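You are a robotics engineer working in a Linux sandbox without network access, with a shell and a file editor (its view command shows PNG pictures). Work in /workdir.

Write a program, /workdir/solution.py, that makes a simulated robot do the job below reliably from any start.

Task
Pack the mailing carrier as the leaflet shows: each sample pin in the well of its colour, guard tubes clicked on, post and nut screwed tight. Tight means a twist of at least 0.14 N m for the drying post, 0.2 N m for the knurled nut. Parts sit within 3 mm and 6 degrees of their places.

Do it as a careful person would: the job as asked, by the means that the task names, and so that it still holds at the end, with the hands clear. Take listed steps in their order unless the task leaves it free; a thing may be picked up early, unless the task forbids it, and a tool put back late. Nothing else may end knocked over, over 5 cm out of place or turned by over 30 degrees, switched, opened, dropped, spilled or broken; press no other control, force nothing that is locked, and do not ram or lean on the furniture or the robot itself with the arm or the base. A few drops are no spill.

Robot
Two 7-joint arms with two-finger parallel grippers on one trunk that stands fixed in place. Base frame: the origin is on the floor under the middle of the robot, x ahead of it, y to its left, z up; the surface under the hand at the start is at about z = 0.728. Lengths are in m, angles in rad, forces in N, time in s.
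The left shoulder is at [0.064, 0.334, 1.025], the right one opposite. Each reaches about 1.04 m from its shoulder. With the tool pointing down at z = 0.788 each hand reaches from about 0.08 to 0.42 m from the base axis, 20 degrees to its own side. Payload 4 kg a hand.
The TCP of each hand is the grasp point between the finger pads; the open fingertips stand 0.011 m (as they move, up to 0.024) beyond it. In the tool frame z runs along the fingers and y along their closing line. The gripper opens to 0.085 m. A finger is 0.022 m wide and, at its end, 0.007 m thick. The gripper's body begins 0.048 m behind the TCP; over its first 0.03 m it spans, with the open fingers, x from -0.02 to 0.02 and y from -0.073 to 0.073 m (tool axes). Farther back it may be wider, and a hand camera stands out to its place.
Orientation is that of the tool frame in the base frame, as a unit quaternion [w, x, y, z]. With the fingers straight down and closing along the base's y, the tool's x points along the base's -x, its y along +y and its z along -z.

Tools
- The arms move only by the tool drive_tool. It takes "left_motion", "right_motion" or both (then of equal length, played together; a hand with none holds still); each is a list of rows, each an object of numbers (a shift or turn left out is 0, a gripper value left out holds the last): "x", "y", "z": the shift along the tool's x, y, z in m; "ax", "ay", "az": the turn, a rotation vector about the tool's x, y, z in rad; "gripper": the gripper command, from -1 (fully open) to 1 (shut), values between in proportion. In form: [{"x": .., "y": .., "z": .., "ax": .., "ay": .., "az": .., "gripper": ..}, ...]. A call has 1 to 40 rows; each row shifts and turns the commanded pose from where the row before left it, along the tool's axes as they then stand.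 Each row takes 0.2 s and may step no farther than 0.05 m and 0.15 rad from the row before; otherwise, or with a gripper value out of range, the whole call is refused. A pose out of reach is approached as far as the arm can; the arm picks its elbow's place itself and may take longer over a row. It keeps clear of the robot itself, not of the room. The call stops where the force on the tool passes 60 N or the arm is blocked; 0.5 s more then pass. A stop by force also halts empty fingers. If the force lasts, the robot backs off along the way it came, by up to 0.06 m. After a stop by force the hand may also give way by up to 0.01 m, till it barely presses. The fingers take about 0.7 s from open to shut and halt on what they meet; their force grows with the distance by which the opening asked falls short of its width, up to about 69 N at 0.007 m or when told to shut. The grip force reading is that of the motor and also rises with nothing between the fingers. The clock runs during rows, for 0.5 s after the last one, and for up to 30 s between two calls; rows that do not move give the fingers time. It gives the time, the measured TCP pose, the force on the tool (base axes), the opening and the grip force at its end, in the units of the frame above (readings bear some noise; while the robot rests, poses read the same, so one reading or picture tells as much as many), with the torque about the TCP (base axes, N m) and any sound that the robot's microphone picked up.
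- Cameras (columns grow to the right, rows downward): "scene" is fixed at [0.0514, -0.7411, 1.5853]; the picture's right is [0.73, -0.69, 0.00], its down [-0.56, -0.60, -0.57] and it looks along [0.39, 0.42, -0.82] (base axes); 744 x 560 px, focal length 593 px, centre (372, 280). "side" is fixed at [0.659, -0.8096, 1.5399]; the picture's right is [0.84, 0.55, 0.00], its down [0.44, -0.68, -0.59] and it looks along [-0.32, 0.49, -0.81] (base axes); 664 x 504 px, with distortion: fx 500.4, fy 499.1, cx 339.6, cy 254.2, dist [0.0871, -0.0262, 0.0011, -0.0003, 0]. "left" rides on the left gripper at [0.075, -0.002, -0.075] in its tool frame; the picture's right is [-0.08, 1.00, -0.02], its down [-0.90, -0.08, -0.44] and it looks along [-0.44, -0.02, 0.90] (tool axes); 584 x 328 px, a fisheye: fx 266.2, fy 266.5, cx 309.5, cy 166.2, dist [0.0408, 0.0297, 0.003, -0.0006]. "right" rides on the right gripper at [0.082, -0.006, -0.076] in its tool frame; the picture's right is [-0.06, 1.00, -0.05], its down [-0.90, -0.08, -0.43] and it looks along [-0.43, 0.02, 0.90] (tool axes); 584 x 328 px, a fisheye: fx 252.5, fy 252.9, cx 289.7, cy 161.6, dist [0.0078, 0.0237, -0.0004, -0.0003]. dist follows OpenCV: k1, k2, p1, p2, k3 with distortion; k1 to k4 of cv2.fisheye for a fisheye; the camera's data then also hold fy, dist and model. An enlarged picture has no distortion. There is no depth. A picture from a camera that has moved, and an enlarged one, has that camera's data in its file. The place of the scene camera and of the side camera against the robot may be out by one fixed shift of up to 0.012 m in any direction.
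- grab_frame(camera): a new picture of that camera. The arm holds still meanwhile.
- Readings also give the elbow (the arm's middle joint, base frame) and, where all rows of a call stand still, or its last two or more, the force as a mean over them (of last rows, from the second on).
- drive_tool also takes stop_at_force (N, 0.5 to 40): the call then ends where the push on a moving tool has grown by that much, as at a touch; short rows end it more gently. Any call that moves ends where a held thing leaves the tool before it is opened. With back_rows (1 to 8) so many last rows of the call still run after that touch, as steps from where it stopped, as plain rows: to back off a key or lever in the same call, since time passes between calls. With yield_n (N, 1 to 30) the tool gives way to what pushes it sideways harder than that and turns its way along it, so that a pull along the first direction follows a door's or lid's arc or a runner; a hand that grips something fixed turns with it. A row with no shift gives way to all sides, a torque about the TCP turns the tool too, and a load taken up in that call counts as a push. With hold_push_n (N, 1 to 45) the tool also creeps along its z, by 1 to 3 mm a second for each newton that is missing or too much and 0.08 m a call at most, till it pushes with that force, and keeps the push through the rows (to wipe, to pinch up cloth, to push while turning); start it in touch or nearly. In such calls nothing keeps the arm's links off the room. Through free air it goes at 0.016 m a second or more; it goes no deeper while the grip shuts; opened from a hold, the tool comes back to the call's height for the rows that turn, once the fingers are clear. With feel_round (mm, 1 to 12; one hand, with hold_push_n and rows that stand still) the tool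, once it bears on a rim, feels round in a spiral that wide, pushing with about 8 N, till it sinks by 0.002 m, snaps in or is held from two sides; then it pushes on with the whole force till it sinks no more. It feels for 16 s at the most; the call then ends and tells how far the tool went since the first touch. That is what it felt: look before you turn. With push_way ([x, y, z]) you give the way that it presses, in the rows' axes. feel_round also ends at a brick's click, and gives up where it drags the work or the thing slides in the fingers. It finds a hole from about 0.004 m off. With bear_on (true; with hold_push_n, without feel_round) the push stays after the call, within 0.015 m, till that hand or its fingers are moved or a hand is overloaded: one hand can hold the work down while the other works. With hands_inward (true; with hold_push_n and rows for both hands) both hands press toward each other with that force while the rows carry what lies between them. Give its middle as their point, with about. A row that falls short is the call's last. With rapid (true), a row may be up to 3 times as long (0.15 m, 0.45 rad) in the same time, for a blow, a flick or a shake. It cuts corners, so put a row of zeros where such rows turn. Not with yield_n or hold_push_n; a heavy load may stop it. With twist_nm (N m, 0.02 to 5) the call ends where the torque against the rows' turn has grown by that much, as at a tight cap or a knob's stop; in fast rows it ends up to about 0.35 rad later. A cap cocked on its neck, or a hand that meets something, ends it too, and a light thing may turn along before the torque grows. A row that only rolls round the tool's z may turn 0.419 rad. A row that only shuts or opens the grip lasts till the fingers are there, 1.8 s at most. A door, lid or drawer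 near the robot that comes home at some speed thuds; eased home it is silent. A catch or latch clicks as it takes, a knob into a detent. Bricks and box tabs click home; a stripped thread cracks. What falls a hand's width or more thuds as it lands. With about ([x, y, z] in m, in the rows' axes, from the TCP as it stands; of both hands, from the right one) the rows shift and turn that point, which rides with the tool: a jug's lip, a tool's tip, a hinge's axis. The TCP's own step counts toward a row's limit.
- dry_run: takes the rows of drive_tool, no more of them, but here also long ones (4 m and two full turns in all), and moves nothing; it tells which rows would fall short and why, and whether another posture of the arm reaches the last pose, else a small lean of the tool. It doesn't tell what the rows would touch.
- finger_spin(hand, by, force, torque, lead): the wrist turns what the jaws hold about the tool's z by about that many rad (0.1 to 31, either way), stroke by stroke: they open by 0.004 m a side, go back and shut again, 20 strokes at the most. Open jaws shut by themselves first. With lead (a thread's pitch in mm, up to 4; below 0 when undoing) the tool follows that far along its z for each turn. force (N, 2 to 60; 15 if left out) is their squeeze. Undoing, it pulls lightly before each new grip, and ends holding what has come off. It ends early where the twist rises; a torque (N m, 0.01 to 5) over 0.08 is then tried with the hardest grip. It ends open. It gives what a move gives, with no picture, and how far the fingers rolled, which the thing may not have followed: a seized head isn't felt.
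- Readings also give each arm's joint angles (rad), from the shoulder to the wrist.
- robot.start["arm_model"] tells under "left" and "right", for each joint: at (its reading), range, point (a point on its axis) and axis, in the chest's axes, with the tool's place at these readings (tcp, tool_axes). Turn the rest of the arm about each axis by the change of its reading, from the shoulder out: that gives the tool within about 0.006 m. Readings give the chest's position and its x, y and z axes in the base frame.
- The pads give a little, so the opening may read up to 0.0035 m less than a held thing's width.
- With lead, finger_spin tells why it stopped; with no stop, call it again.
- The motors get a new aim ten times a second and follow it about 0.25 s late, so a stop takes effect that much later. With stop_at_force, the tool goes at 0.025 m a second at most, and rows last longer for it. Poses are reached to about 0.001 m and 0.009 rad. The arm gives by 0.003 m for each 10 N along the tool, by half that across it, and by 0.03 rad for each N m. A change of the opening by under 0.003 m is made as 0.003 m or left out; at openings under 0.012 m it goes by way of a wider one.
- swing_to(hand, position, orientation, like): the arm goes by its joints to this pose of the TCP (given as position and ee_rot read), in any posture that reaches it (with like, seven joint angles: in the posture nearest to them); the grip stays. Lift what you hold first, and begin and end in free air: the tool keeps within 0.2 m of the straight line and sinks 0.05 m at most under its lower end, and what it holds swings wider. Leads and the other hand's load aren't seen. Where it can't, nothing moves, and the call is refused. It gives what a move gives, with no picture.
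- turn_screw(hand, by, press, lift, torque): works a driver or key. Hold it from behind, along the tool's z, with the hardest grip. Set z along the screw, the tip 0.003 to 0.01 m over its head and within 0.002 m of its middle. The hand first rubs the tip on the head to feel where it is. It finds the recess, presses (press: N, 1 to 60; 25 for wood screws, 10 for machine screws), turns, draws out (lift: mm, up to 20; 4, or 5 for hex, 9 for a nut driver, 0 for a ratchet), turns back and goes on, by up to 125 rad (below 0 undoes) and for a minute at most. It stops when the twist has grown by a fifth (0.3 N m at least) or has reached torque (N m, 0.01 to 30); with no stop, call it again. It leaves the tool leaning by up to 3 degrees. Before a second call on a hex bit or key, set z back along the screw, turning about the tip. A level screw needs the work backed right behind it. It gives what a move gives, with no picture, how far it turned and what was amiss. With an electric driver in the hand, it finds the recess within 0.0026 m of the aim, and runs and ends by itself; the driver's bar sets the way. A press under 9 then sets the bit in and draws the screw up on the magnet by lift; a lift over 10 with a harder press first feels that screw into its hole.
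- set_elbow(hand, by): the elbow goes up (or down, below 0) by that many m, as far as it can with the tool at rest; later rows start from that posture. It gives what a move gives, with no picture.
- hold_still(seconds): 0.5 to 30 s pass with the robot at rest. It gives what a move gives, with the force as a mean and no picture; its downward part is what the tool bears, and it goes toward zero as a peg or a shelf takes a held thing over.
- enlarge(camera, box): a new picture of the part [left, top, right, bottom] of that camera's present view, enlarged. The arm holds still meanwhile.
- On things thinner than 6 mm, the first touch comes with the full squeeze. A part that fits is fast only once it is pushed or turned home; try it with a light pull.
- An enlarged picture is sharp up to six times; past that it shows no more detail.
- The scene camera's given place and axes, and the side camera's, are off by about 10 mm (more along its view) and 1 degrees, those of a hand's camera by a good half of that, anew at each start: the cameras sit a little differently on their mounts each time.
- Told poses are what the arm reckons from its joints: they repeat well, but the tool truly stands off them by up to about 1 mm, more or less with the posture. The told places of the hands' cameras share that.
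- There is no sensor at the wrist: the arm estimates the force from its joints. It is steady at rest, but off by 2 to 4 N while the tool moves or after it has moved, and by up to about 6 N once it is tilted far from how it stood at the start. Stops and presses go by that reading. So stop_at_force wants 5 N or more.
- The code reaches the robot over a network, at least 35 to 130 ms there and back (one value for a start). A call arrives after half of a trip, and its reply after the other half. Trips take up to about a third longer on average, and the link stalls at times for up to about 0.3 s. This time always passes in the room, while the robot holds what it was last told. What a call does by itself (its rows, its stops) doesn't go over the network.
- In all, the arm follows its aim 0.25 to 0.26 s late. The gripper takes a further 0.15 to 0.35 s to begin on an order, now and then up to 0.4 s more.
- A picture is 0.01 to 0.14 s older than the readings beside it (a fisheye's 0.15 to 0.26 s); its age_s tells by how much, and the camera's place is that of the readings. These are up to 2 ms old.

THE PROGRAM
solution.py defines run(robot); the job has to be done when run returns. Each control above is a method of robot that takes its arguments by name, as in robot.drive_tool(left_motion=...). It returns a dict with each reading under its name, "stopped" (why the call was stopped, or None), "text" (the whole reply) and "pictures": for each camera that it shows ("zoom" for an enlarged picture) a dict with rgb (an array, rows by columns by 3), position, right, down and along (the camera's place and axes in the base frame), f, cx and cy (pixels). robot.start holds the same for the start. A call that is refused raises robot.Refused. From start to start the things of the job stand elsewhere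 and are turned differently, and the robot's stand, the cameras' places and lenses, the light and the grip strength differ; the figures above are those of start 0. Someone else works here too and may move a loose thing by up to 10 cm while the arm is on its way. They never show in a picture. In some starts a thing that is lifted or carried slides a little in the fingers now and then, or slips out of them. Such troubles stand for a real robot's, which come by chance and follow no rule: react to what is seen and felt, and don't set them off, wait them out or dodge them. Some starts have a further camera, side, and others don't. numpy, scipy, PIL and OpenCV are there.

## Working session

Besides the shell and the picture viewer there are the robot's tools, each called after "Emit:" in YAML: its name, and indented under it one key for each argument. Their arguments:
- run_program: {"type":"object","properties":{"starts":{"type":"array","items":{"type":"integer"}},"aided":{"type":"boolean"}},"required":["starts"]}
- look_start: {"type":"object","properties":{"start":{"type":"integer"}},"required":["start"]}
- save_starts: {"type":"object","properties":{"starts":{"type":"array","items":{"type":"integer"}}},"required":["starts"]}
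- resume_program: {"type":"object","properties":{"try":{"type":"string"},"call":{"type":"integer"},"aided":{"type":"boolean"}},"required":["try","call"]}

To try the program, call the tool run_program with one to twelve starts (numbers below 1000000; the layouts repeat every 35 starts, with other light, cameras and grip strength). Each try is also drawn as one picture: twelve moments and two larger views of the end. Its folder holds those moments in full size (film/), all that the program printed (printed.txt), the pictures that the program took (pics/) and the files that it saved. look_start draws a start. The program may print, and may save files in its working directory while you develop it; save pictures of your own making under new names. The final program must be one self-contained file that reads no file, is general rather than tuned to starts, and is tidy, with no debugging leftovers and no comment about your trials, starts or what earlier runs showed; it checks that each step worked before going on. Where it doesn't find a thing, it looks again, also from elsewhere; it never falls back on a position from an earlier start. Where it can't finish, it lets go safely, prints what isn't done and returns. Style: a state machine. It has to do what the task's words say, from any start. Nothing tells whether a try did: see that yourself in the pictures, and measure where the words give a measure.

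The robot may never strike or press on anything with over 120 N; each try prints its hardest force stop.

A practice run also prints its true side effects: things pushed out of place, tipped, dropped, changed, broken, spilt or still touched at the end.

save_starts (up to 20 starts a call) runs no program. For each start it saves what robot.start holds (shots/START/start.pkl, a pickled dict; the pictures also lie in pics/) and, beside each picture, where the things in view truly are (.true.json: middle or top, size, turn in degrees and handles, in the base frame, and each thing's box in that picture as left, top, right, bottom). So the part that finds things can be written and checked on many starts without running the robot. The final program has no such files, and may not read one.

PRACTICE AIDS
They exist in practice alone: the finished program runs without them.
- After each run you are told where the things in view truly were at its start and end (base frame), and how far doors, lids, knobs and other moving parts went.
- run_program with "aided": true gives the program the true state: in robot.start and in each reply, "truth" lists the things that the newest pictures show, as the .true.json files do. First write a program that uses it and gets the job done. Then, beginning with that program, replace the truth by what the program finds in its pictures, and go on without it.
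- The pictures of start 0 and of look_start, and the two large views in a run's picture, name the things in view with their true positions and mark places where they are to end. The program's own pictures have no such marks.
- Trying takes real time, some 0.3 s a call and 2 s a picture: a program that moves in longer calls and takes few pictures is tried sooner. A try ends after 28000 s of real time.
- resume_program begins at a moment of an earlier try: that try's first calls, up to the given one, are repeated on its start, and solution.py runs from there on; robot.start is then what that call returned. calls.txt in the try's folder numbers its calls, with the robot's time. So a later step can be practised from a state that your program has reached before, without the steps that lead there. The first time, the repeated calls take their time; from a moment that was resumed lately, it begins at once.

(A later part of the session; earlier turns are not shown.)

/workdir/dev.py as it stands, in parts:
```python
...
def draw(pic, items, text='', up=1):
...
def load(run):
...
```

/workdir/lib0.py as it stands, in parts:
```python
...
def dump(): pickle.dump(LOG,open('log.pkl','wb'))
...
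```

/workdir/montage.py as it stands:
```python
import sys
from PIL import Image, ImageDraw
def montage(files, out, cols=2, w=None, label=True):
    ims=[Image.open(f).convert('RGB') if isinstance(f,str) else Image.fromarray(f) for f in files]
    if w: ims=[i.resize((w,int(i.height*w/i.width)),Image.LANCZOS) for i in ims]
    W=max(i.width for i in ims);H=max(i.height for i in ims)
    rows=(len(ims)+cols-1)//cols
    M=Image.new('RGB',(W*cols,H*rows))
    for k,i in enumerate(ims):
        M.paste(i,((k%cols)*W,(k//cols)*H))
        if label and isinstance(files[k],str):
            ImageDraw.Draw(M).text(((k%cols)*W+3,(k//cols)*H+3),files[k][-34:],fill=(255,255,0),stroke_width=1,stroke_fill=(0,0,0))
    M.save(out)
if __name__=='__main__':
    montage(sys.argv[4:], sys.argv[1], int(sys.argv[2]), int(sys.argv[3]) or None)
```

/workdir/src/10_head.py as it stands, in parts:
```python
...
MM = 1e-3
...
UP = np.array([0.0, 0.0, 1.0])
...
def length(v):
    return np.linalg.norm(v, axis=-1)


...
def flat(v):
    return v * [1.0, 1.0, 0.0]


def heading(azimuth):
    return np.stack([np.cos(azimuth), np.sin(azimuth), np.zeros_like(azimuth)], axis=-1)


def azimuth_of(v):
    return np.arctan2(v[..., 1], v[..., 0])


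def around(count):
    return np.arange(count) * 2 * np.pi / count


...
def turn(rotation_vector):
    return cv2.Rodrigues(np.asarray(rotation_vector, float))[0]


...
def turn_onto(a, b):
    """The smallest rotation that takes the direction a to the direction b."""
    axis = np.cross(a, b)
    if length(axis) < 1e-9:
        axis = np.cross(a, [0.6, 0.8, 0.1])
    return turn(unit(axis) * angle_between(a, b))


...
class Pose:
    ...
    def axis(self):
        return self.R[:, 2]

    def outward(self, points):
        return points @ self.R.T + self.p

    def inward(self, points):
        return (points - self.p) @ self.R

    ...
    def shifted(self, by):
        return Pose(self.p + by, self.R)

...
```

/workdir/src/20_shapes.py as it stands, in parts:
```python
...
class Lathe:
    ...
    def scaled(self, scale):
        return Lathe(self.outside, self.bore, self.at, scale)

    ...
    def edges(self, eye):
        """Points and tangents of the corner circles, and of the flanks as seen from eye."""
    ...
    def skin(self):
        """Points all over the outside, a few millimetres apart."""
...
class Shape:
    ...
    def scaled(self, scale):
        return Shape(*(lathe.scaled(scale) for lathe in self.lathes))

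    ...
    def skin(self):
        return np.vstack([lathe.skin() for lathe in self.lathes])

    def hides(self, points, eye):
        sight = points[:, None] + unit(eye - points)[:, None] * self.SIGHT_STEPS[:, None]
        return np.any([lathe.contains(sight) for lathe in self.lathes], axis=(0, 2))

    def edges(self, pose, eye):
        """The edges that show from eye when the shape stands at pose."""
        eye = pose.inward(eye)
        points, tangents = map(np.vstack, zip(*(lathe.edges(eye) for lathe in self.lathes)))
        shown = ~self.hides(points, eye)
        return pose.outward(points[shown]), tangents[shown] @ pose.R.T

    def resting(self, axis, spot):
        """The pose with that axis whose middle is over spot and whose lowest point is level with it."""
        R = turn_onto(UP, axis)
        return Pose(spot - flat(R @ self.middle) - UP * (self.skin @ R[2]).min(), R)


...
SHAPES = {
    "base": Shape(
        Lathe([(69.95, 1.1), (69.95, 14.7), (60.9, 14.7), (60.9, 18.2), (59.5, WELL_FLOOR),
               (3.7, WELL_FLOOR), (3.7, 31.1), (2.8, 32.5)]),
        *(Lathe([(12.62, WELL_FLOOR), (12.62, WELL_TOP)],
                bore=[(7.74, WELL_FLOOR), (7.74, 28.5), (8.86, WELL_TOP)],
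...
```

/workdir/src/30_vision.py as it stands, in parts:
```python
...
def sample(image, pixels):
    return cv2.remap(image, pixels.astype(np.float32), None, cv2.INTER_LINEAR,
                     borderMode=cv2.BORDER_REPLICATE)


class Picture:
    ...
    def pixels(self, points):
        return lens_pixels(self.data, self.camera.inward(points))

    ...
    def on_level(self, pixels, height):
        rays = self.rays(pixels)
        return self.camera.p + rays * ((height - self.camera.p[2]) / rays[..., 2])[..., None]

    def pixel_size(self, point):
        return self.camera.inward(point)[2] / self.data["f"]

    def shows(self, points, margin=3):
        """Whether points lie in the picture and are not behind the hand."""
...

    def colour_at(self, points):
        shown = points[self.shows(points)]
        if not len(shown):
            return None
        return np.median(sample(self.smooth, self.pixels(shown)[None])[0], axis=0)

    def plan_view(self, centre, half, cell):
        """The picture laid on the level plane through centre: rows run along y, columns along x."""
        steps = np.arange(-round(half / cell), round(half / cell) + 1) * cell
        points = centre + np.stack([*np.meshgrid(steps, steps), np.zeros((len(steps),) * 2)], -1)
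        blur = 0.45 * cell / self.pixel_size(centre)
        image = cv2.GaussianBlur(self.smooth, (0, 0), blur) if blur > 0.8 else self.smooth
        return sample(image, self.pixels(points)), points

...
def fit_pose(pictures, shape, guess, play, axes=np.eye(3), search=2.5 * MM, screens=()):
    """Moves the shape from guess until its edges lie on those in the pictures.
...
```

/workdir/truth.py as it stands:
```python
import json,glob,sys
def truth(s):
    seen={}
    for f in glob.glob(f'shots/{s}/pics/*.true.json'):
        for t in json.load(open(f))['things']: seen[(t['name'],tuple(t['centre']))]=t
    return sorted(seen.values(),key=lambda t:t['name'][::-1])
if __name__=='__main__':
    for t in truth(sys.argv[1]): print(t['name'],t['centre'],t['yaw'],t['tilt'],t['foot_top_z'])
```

View /workdir/tmp/m.png

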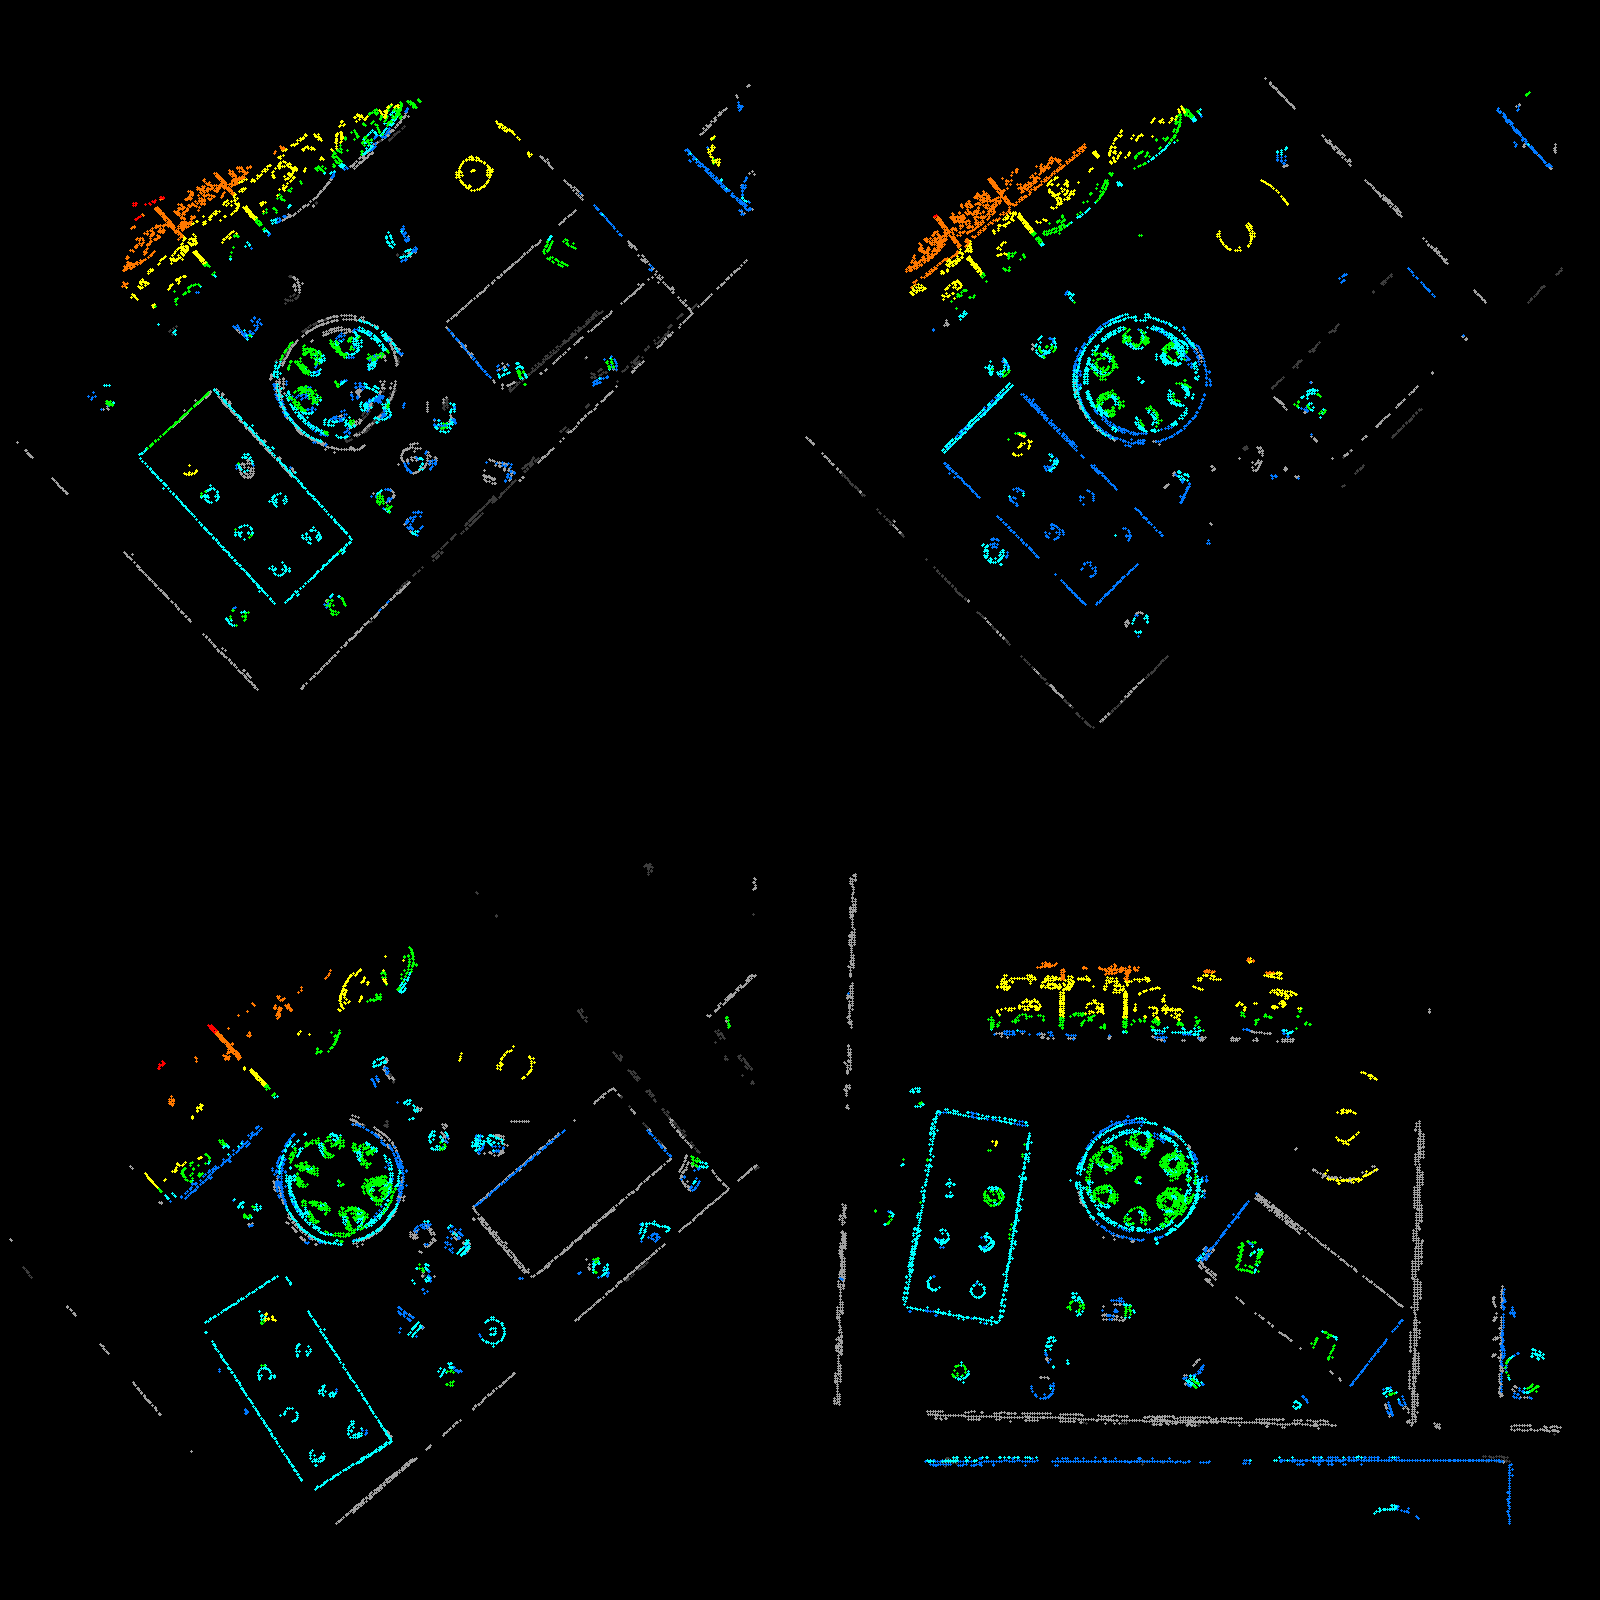

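```bash
cd /workdir && cp src/40_search.py tmp/40_search_old.py && cat > src/40_search.py <<'EOF'
# ---------------------------------------------------------------------------------------------
# Finding things in pictures
# ---------------------------------------------------------------------------------------------

STANDING = [np.eye(3)]
LYING = [turn_onto(UP, axis) for axis in heading(around(36))]
UPSIDE_DOWN = [turn([np.pi, 0, 0])]


def edge_directions(image, grain):
    """Per pixel, the doubled angle of the edge's normal as a vector; it is short where no edge is."""
    gx, gy = (cv2.Sobel(image, -1, *order) / 8 for order in ((1, 0), (0, 1)))
    xx, yy, xy = ((a * b).sum(axis=2) for a, b in ((gx, gx), (gy, gy), (gx, gy)))
    scale = xx + yy + (1.5 * grain) ** 2 + 0.2 * cv2.GaussianBlur(xx + yy, (0, 0), 3)
    return (xx - yy) / scale, 2 * xy / scale


def likely_poses(picture, shape, turns, centre, half):
    """Poses of the shape, resting within half of centre, at which its outline matches; best first."""
    eye, cell = picture.camera.p, max(0.7 * MM, shape.radius / 55, picture.pixel_size(centre))
    poses = [shape.resting(R, centre) for R in turns]
    outlines = [shape.edges(pose, eye) for pose in poses]

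    def nearness(heights, level):
        return np.exp(-((heights - level) / (9 * MM)) ** 2)

    def laid_flat(points):
        return eye + (points - eye) * (anchor[2] - eye[2]) / (points - eye)[:, 2:]

    heights = outlines[0][0][:, 2]
    anchor = flat(centre) + UP * max(heights[::10], key=lambda level: nearness(heights, level).sum())
    plan, places = picture.plan_view(anchor, half + shape.reach + 8 * MM, cell)
    fields, scores = edge_directions(plan, picture.grain), []
    for points, tangents in outlines:
        along = azimuth_of(laid_flat(points + 1e-4 * tangents) - laid_flat(points))
        weights = nearness(points[:, 2], anchor[2])
        columns, rows = np.round((laid_flat(points) - anchor)[:, :2] / cell).astype(int).T
        reach = np.abs([columns, rows]).max()
        kernels = np.zeros((2, 2 * reach + 1, 2 * reach + 1), np.float32)
        for kernel, wave in zip(kernels, (np.cos, np.sin)):
            np.add.at(kernel, (rows + reach, columns + reach), -wave(2 * along) * weights / weights.sum())
        scores.append(sum(cv2.filter2D(image, -1, kernel, borderType=cv2.BORDER_CONSTANT)
                          for image, kernel in zip(fields, kernels)))
    best = np.max(scores, axis=0) * (np.abs(places - anchor).max(axis=2) < half)
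    peaks = zip(*np.nonzero((best > 0.33) & (best == cv2.dilate(best, np.ones((13, 13))))))
    return [(best[at], poses[np.argmax([score[at] for score in scores])].shifted(places[at] - anchor))
            for at in sorted(peaks, key=lambda at: -best[at])]


def spot_carrier(picture, shape, centre, half, levels):
    """Finds the base, with whatever is on it, resting at one of the levels above centre."""
    turns = [turn(UP * yaw) for yaw in around(48)[:8]]
    matches = [match for level in levels
               for match in likely_poses(picture, shape, turns, centre + UP * level, half)[:2]]
    for _, guess in sorted(matches, key=lambda match: -match[0])[:4]:
        fit = fit_pose([picture], shape, guess, [0.02] * 3 + [0.02, 0.02, 0.2], search=3.5 * MM)
        if fit.support > 0.6 and fit.shown > 0.5:
            return fit.pose
    return None


def facing(picture, pose, radius, height):
    """Points of a ring round a part's axis, on the side that the camera sees."""
    side = azimuth_of(pose.inward(picture.camera.p))
    return pose.outward(radius * heading(side + np.linspace(-1, 1, 15)) + UP * height)


def cap_evidence(picture, tube, pose):
    """On what share of its girth a tube at that pose shows a white cap next to its clear body."""
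    rings = np.array([facing(picture, pose, tube.radius, share * tube.height)
                      for share in (0.94, 0.88, 0.79, 0.68)])
    if picture.shows(rings).mean() < 0.6:
        return 0.0
    red = sample(picture.smooth, picture.pixels(rings))[..., 0]
    return float(np.mean(red[:2].min(axis=0) > 1.04 * red[2:].max(axis=0) + 2))


def fit_resting(pictures, kind, shape, guess):
    """Measures a part that rests at about guess. Returns None if it is not there."""
    lying = abs(guess.axis[2]) < 0.7
    play = [6 * MM, 6 * MM, 8 * MM] + [0.2 if lying else 0.02] * 3
    if kind == "tube" and lying:
        def capped(pose):
            return max(cap_evidence(picture, shape, pose) for picture in pictures)

        ends = (guess, guess @ Pose(UP * shape.height, UPSIDE_DOWN[0]))
        guess = max((end.shifted(end.axis * slide * MM) for slide in (0, 1, -1, 2, -2, 3, -3, 4, -4, 5, -5, 6, -6)
                     for end in ends), key=capped)
        across = np.cross(UP, guess.axis) * 2 * MM
        fits = [fit_pose(pictures, shape, guess.shifted(across * side), play, search=1.5 * MM)
                for side in (0, 1, -1) if capped(guess) > 0.4]
        fits = [fit for fit in fits if fit.support > 0.48 and capped(fit.pose) > 0.55]
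    else:
        fits = [fit for fit in [fit_pose(pictures, shape, guess, play)] if fit.support > 0.58]
    return max((fit for fit in fits if fit.shown > 0.6), key=lambda fit: fit.support, default=None)


def tint(picture, points):
    """The hue (degrees) and saturation at the points, or None if they do not show."""
    shown = points[picture.shows(points)]
    if not len(shown):
        return None
    colour = np.median(sample(picture.smooth, picture.pixels(shown)[None]), axis=1, keepdims=True)
    return cv2.cvtColor(colour / 255, cv2.COLOR_RGB2HSV)[0, 0, :2]


def hue_gap(a, b):
    return np.abs((np.subtract(a, b) + 180) % 360 - 180)


EOF
python3 - <<'EOF'
s=open('src/20_shapes.py').read()
s=s.replace('''    def resting(self, axis, spot):
        """The pose with that axis whose middle is over spot and whose lowest point is level with it."""
        R = turn_onto(UP, axis)
''','''    def resting(self, R, spot):
        """The pose with that turn whose middle is over spot and whose lowest point is level with it."""
''')
open('src/20_shapes.py','w').write(s)
s=open('src/30_vision.py').read()
a=s.index('    def colour_at'); b=s.index('    def plan_view'); s=s[:a]+s[b:]
open('src/30_vision.py','w').write(s)
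EOF
cat > tmp/a.py <<'EOF'
exec(open('/workdir/dev.py').read())
for s in map(int,sys.argv[1:]):
    pics,extra=load(s); t0=time.time(); out=[]
    for pic in [p for p in pics if p.meta['radius'] in (0.21,0.085)]:
        first=pic.meta['radius']==0.21
        c=flat(pic.meta['point'])+UP*(0.73 if first else extra['base'][0][2])
        p=spot_carrier(pic,SHAPES['base'],c,0.18 if first else 0.05,np.arange(-.04,.051,.01))
        if p is None: out.append('--'); continue
        q=pic.camera.p+(p.p-pic.camera.p)*extra['scale']
        out.append(f"{length(q-extra['base'][0])*1e3:.1f}")
    print(s,round(time.time()-t0,1),' '.join(out))
EOF
export OMP_NUM_THREADS=1; python3 tmp/a.py 0 1 2 3 4 5 & python3 tmp/a.py 6 7 8 9 10 11; wait
```

```text
6 22.5 12.0 11.0 11.6 10.4 12.1 13.5 13.3 10.7 14.1 16.2 16.0 15.9 14.0 14.0 16.5
7 22.5 10.4 8.0 7.7 10.1 7.4 11.3 10.3 7.9 10.6 10.0 11.0 7.6 9.9 7.6 7.3
8 22.6 8.8 9.4 9.7 8.0 7.6 8.3 9.2 8.0 8.2 7.2 7.2 6.0 7.0 6.7 5.5
9 22.8 10.0 11.3 11.7 10.6 9.6 9.8 13.5 9.1 10.5 12.7 11.9 11.1 10.2 10.3 12.7
10 25.4 6.8 7.7 8.3 7.3 7.4 7.6 8.2 8.9 7.0 6.0 8.9 8.5 12.0 11.0 8.3 8.8
11 22.8 6.3 5.7 7.0 5.9 6.9 5.6 5.1 4.4 7.6 9.7 7.4 8.5 8.2 10.4 5.7
0 22.9 10.9 10.7 7.8 10.8 9.2 11.1 9.0 9.2 6.1 5.9 4.1 5.5 4.5 5.0 4.9
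1 24.1 12.7 11.3 11.4 10.4 10.7 12.3 12.3 12.4 11.2 6.5 6.6 7.0 7.7 6.9 7.6 6.2
2 22.5 5.8 4.2 5.0 4.3 4.7 5.5 4.4 5.3 7.5 7.0 10.3 6.9 9.1 6.7 8.1
3 22.4 12.5 13.7 12.5 14.2 12.5 10.5 15.1 12.7 6.6 6.4 7.7 6.4 6.2 6.0 6.0
4 25.3 14.3 14.0 13.0 14.0 12.8 13.4 13.6 12.8 13.8 4.6 4.1 4.3 5.3 3.6 3.9 3.6
5 24.5 6.3 -- 9.7 8.2 8.6 10.4 10.1 11.3 11.6 5.4 5.7 5.2 5.2 5.0 6.8 4.5
```

```bash
cd /workdir && cat > tmp/a.py <<'EOF'
exec(open('/workdir/dev.py').read())
from truth import truth
KIND={'guard tube':'tube','carrier cover':'cover','drying post':'post','sealing washer':'washer','carrier base':'base'}
res=[]
for s in map(int,sys.argv[2:]):
    pics,extra=load(s); T=[(KIND.get(t['name'],'pin'),np.array(t['centre']),t['name']) for t in truth(s)]
    shapes={k:v.scaled(extra['scale']) for k,v in SHAPES.items()}; table=extra['base'][0][2]
    t0=time.time(); miss=[]; false=[]
    for pic in [p for p in pics if p.meta['radius']==0.125]:
        c=pic.meta['point']; got=set()
        for kind in ('pin','tube','post','cover','washer','nut'):
            sh=shapes[kind]
            for score,guess in likely_poses(pic,sh,LYING if kind=='tube' else STANDING,c+UP*(0.015 if kind=='post' else 0.003),0.11)[:25]:
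                if length(flat(guess.outward(sh.middle)-extra['base'][0]))<0.075: continue
                f=fit_resting([pic],kind,sh,guess)
                if not f: continue
                m=f.pose.outward(sh.middle); near=min(T,key=lambda t:length(t[1]-m))
                ok=near[0]==kind and length(near[1]-m)<0.02
                pts=sh.skin[~sh.hides(sh.skin,f.pose.inward(pic.camera.p))]
                res.append(dict(s=s,n=pic.n,kind=kind,score=score,sup=f.support,ok=ok,name=near[2],err=m-near[1],pose=(f.pose.p,f.pose.R),tint=tint(pic,f.pose.outward(pts)),low=f.pose.outward(sh.skin)[:,2].min()-table))
                if ok: got.add(tuple(near[1]))
        for k,p,name in T:
            if k!='base' and tuple(p) not in got and np.abs(pic.on_level(pic.pixels(p),table)-c).max()<0.10 and pic.shows(p+shapes[k].radius*1.6*heading(around(8))).all(): miss.append((pic.n,k,np.round(pic.pixels(p)).tolist()))
    print(s,round(time.time()-t0),'missed',miss)
pickle.dump(res,open(sys.argv[1],'wb'))
EOF
export OMP_NUM_THREADS=1; python3 tmp/a.py tmp/r1.pkl 0 1 2 3 4 5 & python3 tmp/a.py tmp/r2.pkl 6 7 8 9 10 11; wait
cat > tmp/b.py <<'EOF'
exec(open('/workdir/dev.py').read())
res=pickle.load(open('tmp/r1.pkl','rb'))+pickle.load(open('tmp/r2.pkl','rb'))
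for name in sorted({r['name'] for r in res if r['ok']}):
    R=[r for r in res if r['ok'] and r['name']==name]; t=np.array([r['tint'] for r in R]); t[:,0]=(t[:,0]+30)%360-30
    print(name,len(R),'hue',t[:,0].min().round(),t[:,0].max().round(),'sat',t[:,1].min().round(2),t[:,1].max().round(2),'dz',np.percentile([r['err'][2]*1e3 for r in R],[0,10,50,90,100]).round(1))
for r in res:
    if not r['ok']: print(r['s'],r['n'],r['kind'],round(float(r['score']),2),round(r['sup'],2),r['name'] if length(r['err'])<.03 else '-',r['tint'].round(2),round(r['low']*1e3))
EOF
python3 tmp/b.py
```

```text
0 18 missed []
1 20 missed []
2 21 missed []
3 19 missed []
4 17 missed []
5 20 missed []
6 20 missed []
7 19 missed []
8 21 missed [(31, 'tube', [310.0, 418.0])]
9 21 missed []
10 18 missed []
11 19 missed []
blue sample pin 15 hue 213.0 236.0 sat 0.32 0.61 dz [-4.7 -3.8 -2.1  0.2  1.7]
carrier cover 12 hue 17.0 219.0 sat 0.04 0.16 dz [-0.1  0.6  2.3  3.9  4.4]
drying post 17 hue 9.0 70.0 sat 0.12 0.26 dz [-7.5 -3.8 -1.   1.3  2.2]
green sample pin 19 hue 107.0 131.0 sat 0.32 0.56 dz [-3.4 -3.1 -1.2  2.   4.6]
guard tube 130 hue -27.0 328.0 sat 0.01 0.24 dz [-5.1 -3.3  0.5  4.3  9.4]
orange sample pin 15 hue 19.0 29.0 sat 0.64 0.8 dz [-3.1 -2.9 -1.6  0.4  0.8]
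purple sample pin 26 hue 270.0 303.0 sat 0.2 0.44 dz [-3.4 -3.  -1.   1.5  2.7]
red sample pin 15 hue -2.0 10.0 sat 0.5 0.75 dz [-3.3 -2.2 -1.2 -0.2  1.5]
sealing washer 18 hue 1.0 23.0 sat 0.58 0.73 dz [-1.8 -1.3  0.2  1.6  5.3]
yellow sample pin 15 hue 39.0 53.0 sat 0.63 0.78 dz [-5.9 -2.8 -1.   0.3  0.7]
0 18 nut 0.85 0.87 - [42.58  0.68] -10
0 19 nut 0.55 0.62 - [39.76  0.18] 5
0 23 nut 0.86 0.8 - [38.23  0.69] -4
0 25 tube 0.43 0.48 - [44.02  0.19] 3
0 38 nut 0.75 0.62 sealing washer [24.03  0.39] -5
1 20 nut 0.68 0.65 - [59.85  0.11] 3
1 32 nut 0.85 0.83 - [46.47  0.79] 8
1 41 nut 0.87 0.83 - [44.8   0.72] -4
2 18 nut 0.62 0.64 - [44.28  0.09] -3
2 30 nut 0.89 0.81 - [37.2   0.61] 6
2 39 nut 0.9 0.85 - [43.78  0.53] 3
3 19 nut 0.9 0.83 - [53.24  0.76] 3
3 23 tube 0.4 0.49 guard tube [134.1    0.13] 2
3 24 nut 0.9 0.89 - [48.84  0.78] 2
3 39 nut 0.73 0.69 - [121.34   0.1 ] 6
4 20 nut 0.86 0.85 - [48.2   0.57] -9
4 25 nut 0.88 0.81 - [37.88  0.78] -3
4 31 nut 0.56 0.58 - [43.06  0.06] 8
4 32 nut 0.57 0.58 purple sample pin [342.69   0.1 ] -6
4 34 tube 0.41 0.49 - [46.64  0.08] 4
5 19 nut 0.71 0.67 - [40.67  0.06] 0
5 39 nut 0.88 0.86 - [39.07  0.73] -6
5 41 nut 0.79 0.59 sealing washer [14.32  0.35] 0
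6 17 tube 0.47 0.48 - [21.02  0.47] 1
6 19 nut 0.66 0.66 - [1.94 0.12] -1
6 26 tube 0.51 0.52 - [358.51   0.14] 5
6 31 washer 0.74 0.6 - [35.42  0.69] 21
6 31 nut 0.89 0.8 - [34.84  0.63] -7
7 25 nut 0.9 0.8 - [44.96  0.67] 4
7 31 nut 0.52 0.65 - [51.7   0.17] 12
7 40 nut 0.69 0.61 - [48.14  0.17] -1
8 18 nut 0.67 0.66 - [276.78   0.04] 0
8 38 post 0.74 0.62 - [38.26  0.36] -10
8 38 washer 0.77 0.74 - [45.43  0.57] 23
8 38 nut 0.87 0.85 - [40.99  0.53] -10
9 18 nut 0.67 0.64 - [16.19  0.06] 5
9 31 nut 0.88 0.85 - [40.02  0.67] -3
9 38 nut 0.77 0.6 sealing washer [16.07  0.41] -9
9 40 washer 0.71 0.62 - [42.58  0.69] 21
9 40 nut 0.88 0.78 - [40.54  0.61] -2
10 18 washer 0.74 0.65 - [42.58  0.63] 20
10 18 nut 0.85 0.75 - [42.34  0.57] -1
10 32 nut 0.69 0.65 - [38.71  0.15] -1
10 33 tube 0.42 0.52 - [41.04  0.22] 2
10 38 nut 0.77 0.59 sealing washer [19.85  0.42] -5
11 19 nut 0.88 0.83 - [40.68  0.71] 2
11 24 nut 0.89 0.88 - [35.24  0.76] 2
11 31 post 0.35 0.6 - [34.27  0.18] 8
11 40 nut 0.6 0.62 - [36.22  0.08] 4
```

```bash
cd /workdir && cat > tmp/b.py <<'EOF'
exec(open('/workdir/dev.py').read())
res=pickle.load(open('tmp/r1.pkl','rb'))+pickle.load(open('tmp/r2.pkl','rb'))
ims=[];N={}
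for s in range(12):
    pics,extra=load(s); sh=SHAPES['nut'].scaled(extra['scale'])
    r=max([r for r in res if r['s']==s and r['kind']=='nut'],key=lambda r:r['sup']); pose=Pose(*r['pose'])
    V=[p for p in pics if p.meta['radius'] in (0.125,0.24) and p.shows(pose.outward(sh.skin)).all()]
    f=fit_pose(V,sh,pose,[.01]*3+[.002]*3,search=4*MM); N[s]=f.pose.p
    print(s,len(V),f.pose.p,round((f.pose.p[2]-extra['base'][0][2])*1e3,1),round(f.support,2))
    V=[p for p in V if p.meta['radius']==0.125]; pic=max(V,key=lambda p:length(flat(p.camera.p-pose.p)))
    u=(pic.pixels(f.pose.outward(sh.middle))+.5)*4
    ims.append(cv2.getRectSubPix(draw(pic,[(sh,f.pose)] if s%2 else [],up=4),(400,400),tuple(map(float,u))))
montage(ims,'tmp/m.png',4,360); pickle.dump(N,open('tmp/nuts.pkl','wb'))
EOF
python3 tmp/b.py
```

```text
0 12 [ 0.407 -0.253  0.723] -3.5 0.57
1 13 [ 0.508 -0.195  0.736] -3.6 0.71
2 8 [ 0.671 -0.335  0.744] 8.1 0.8
3 8 [ 0.568 -0.125  0.728] 4.7 0.58
4 8 [ 0.492 -0.216  0.729] -4.6 0.75
5 7 [ 0.42  -0.206  0.718] -2.7 0.75
6 15 [ 0.748 -0.041  0.735] -4.3 0.47
7 8 [ 0.739 -0.324  0.734] 9.4 0.65
8 8 [ 0.482 -0.266  0.735] -2.8 0.7
9 11 [0.577 0.058 0.724] -2.1 0.64
10 4 [ 0.226 -0.213  0.724] -5.3 0.83
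11 8 [ 0.638 -0.181  0.738] 1.9 0.47
```

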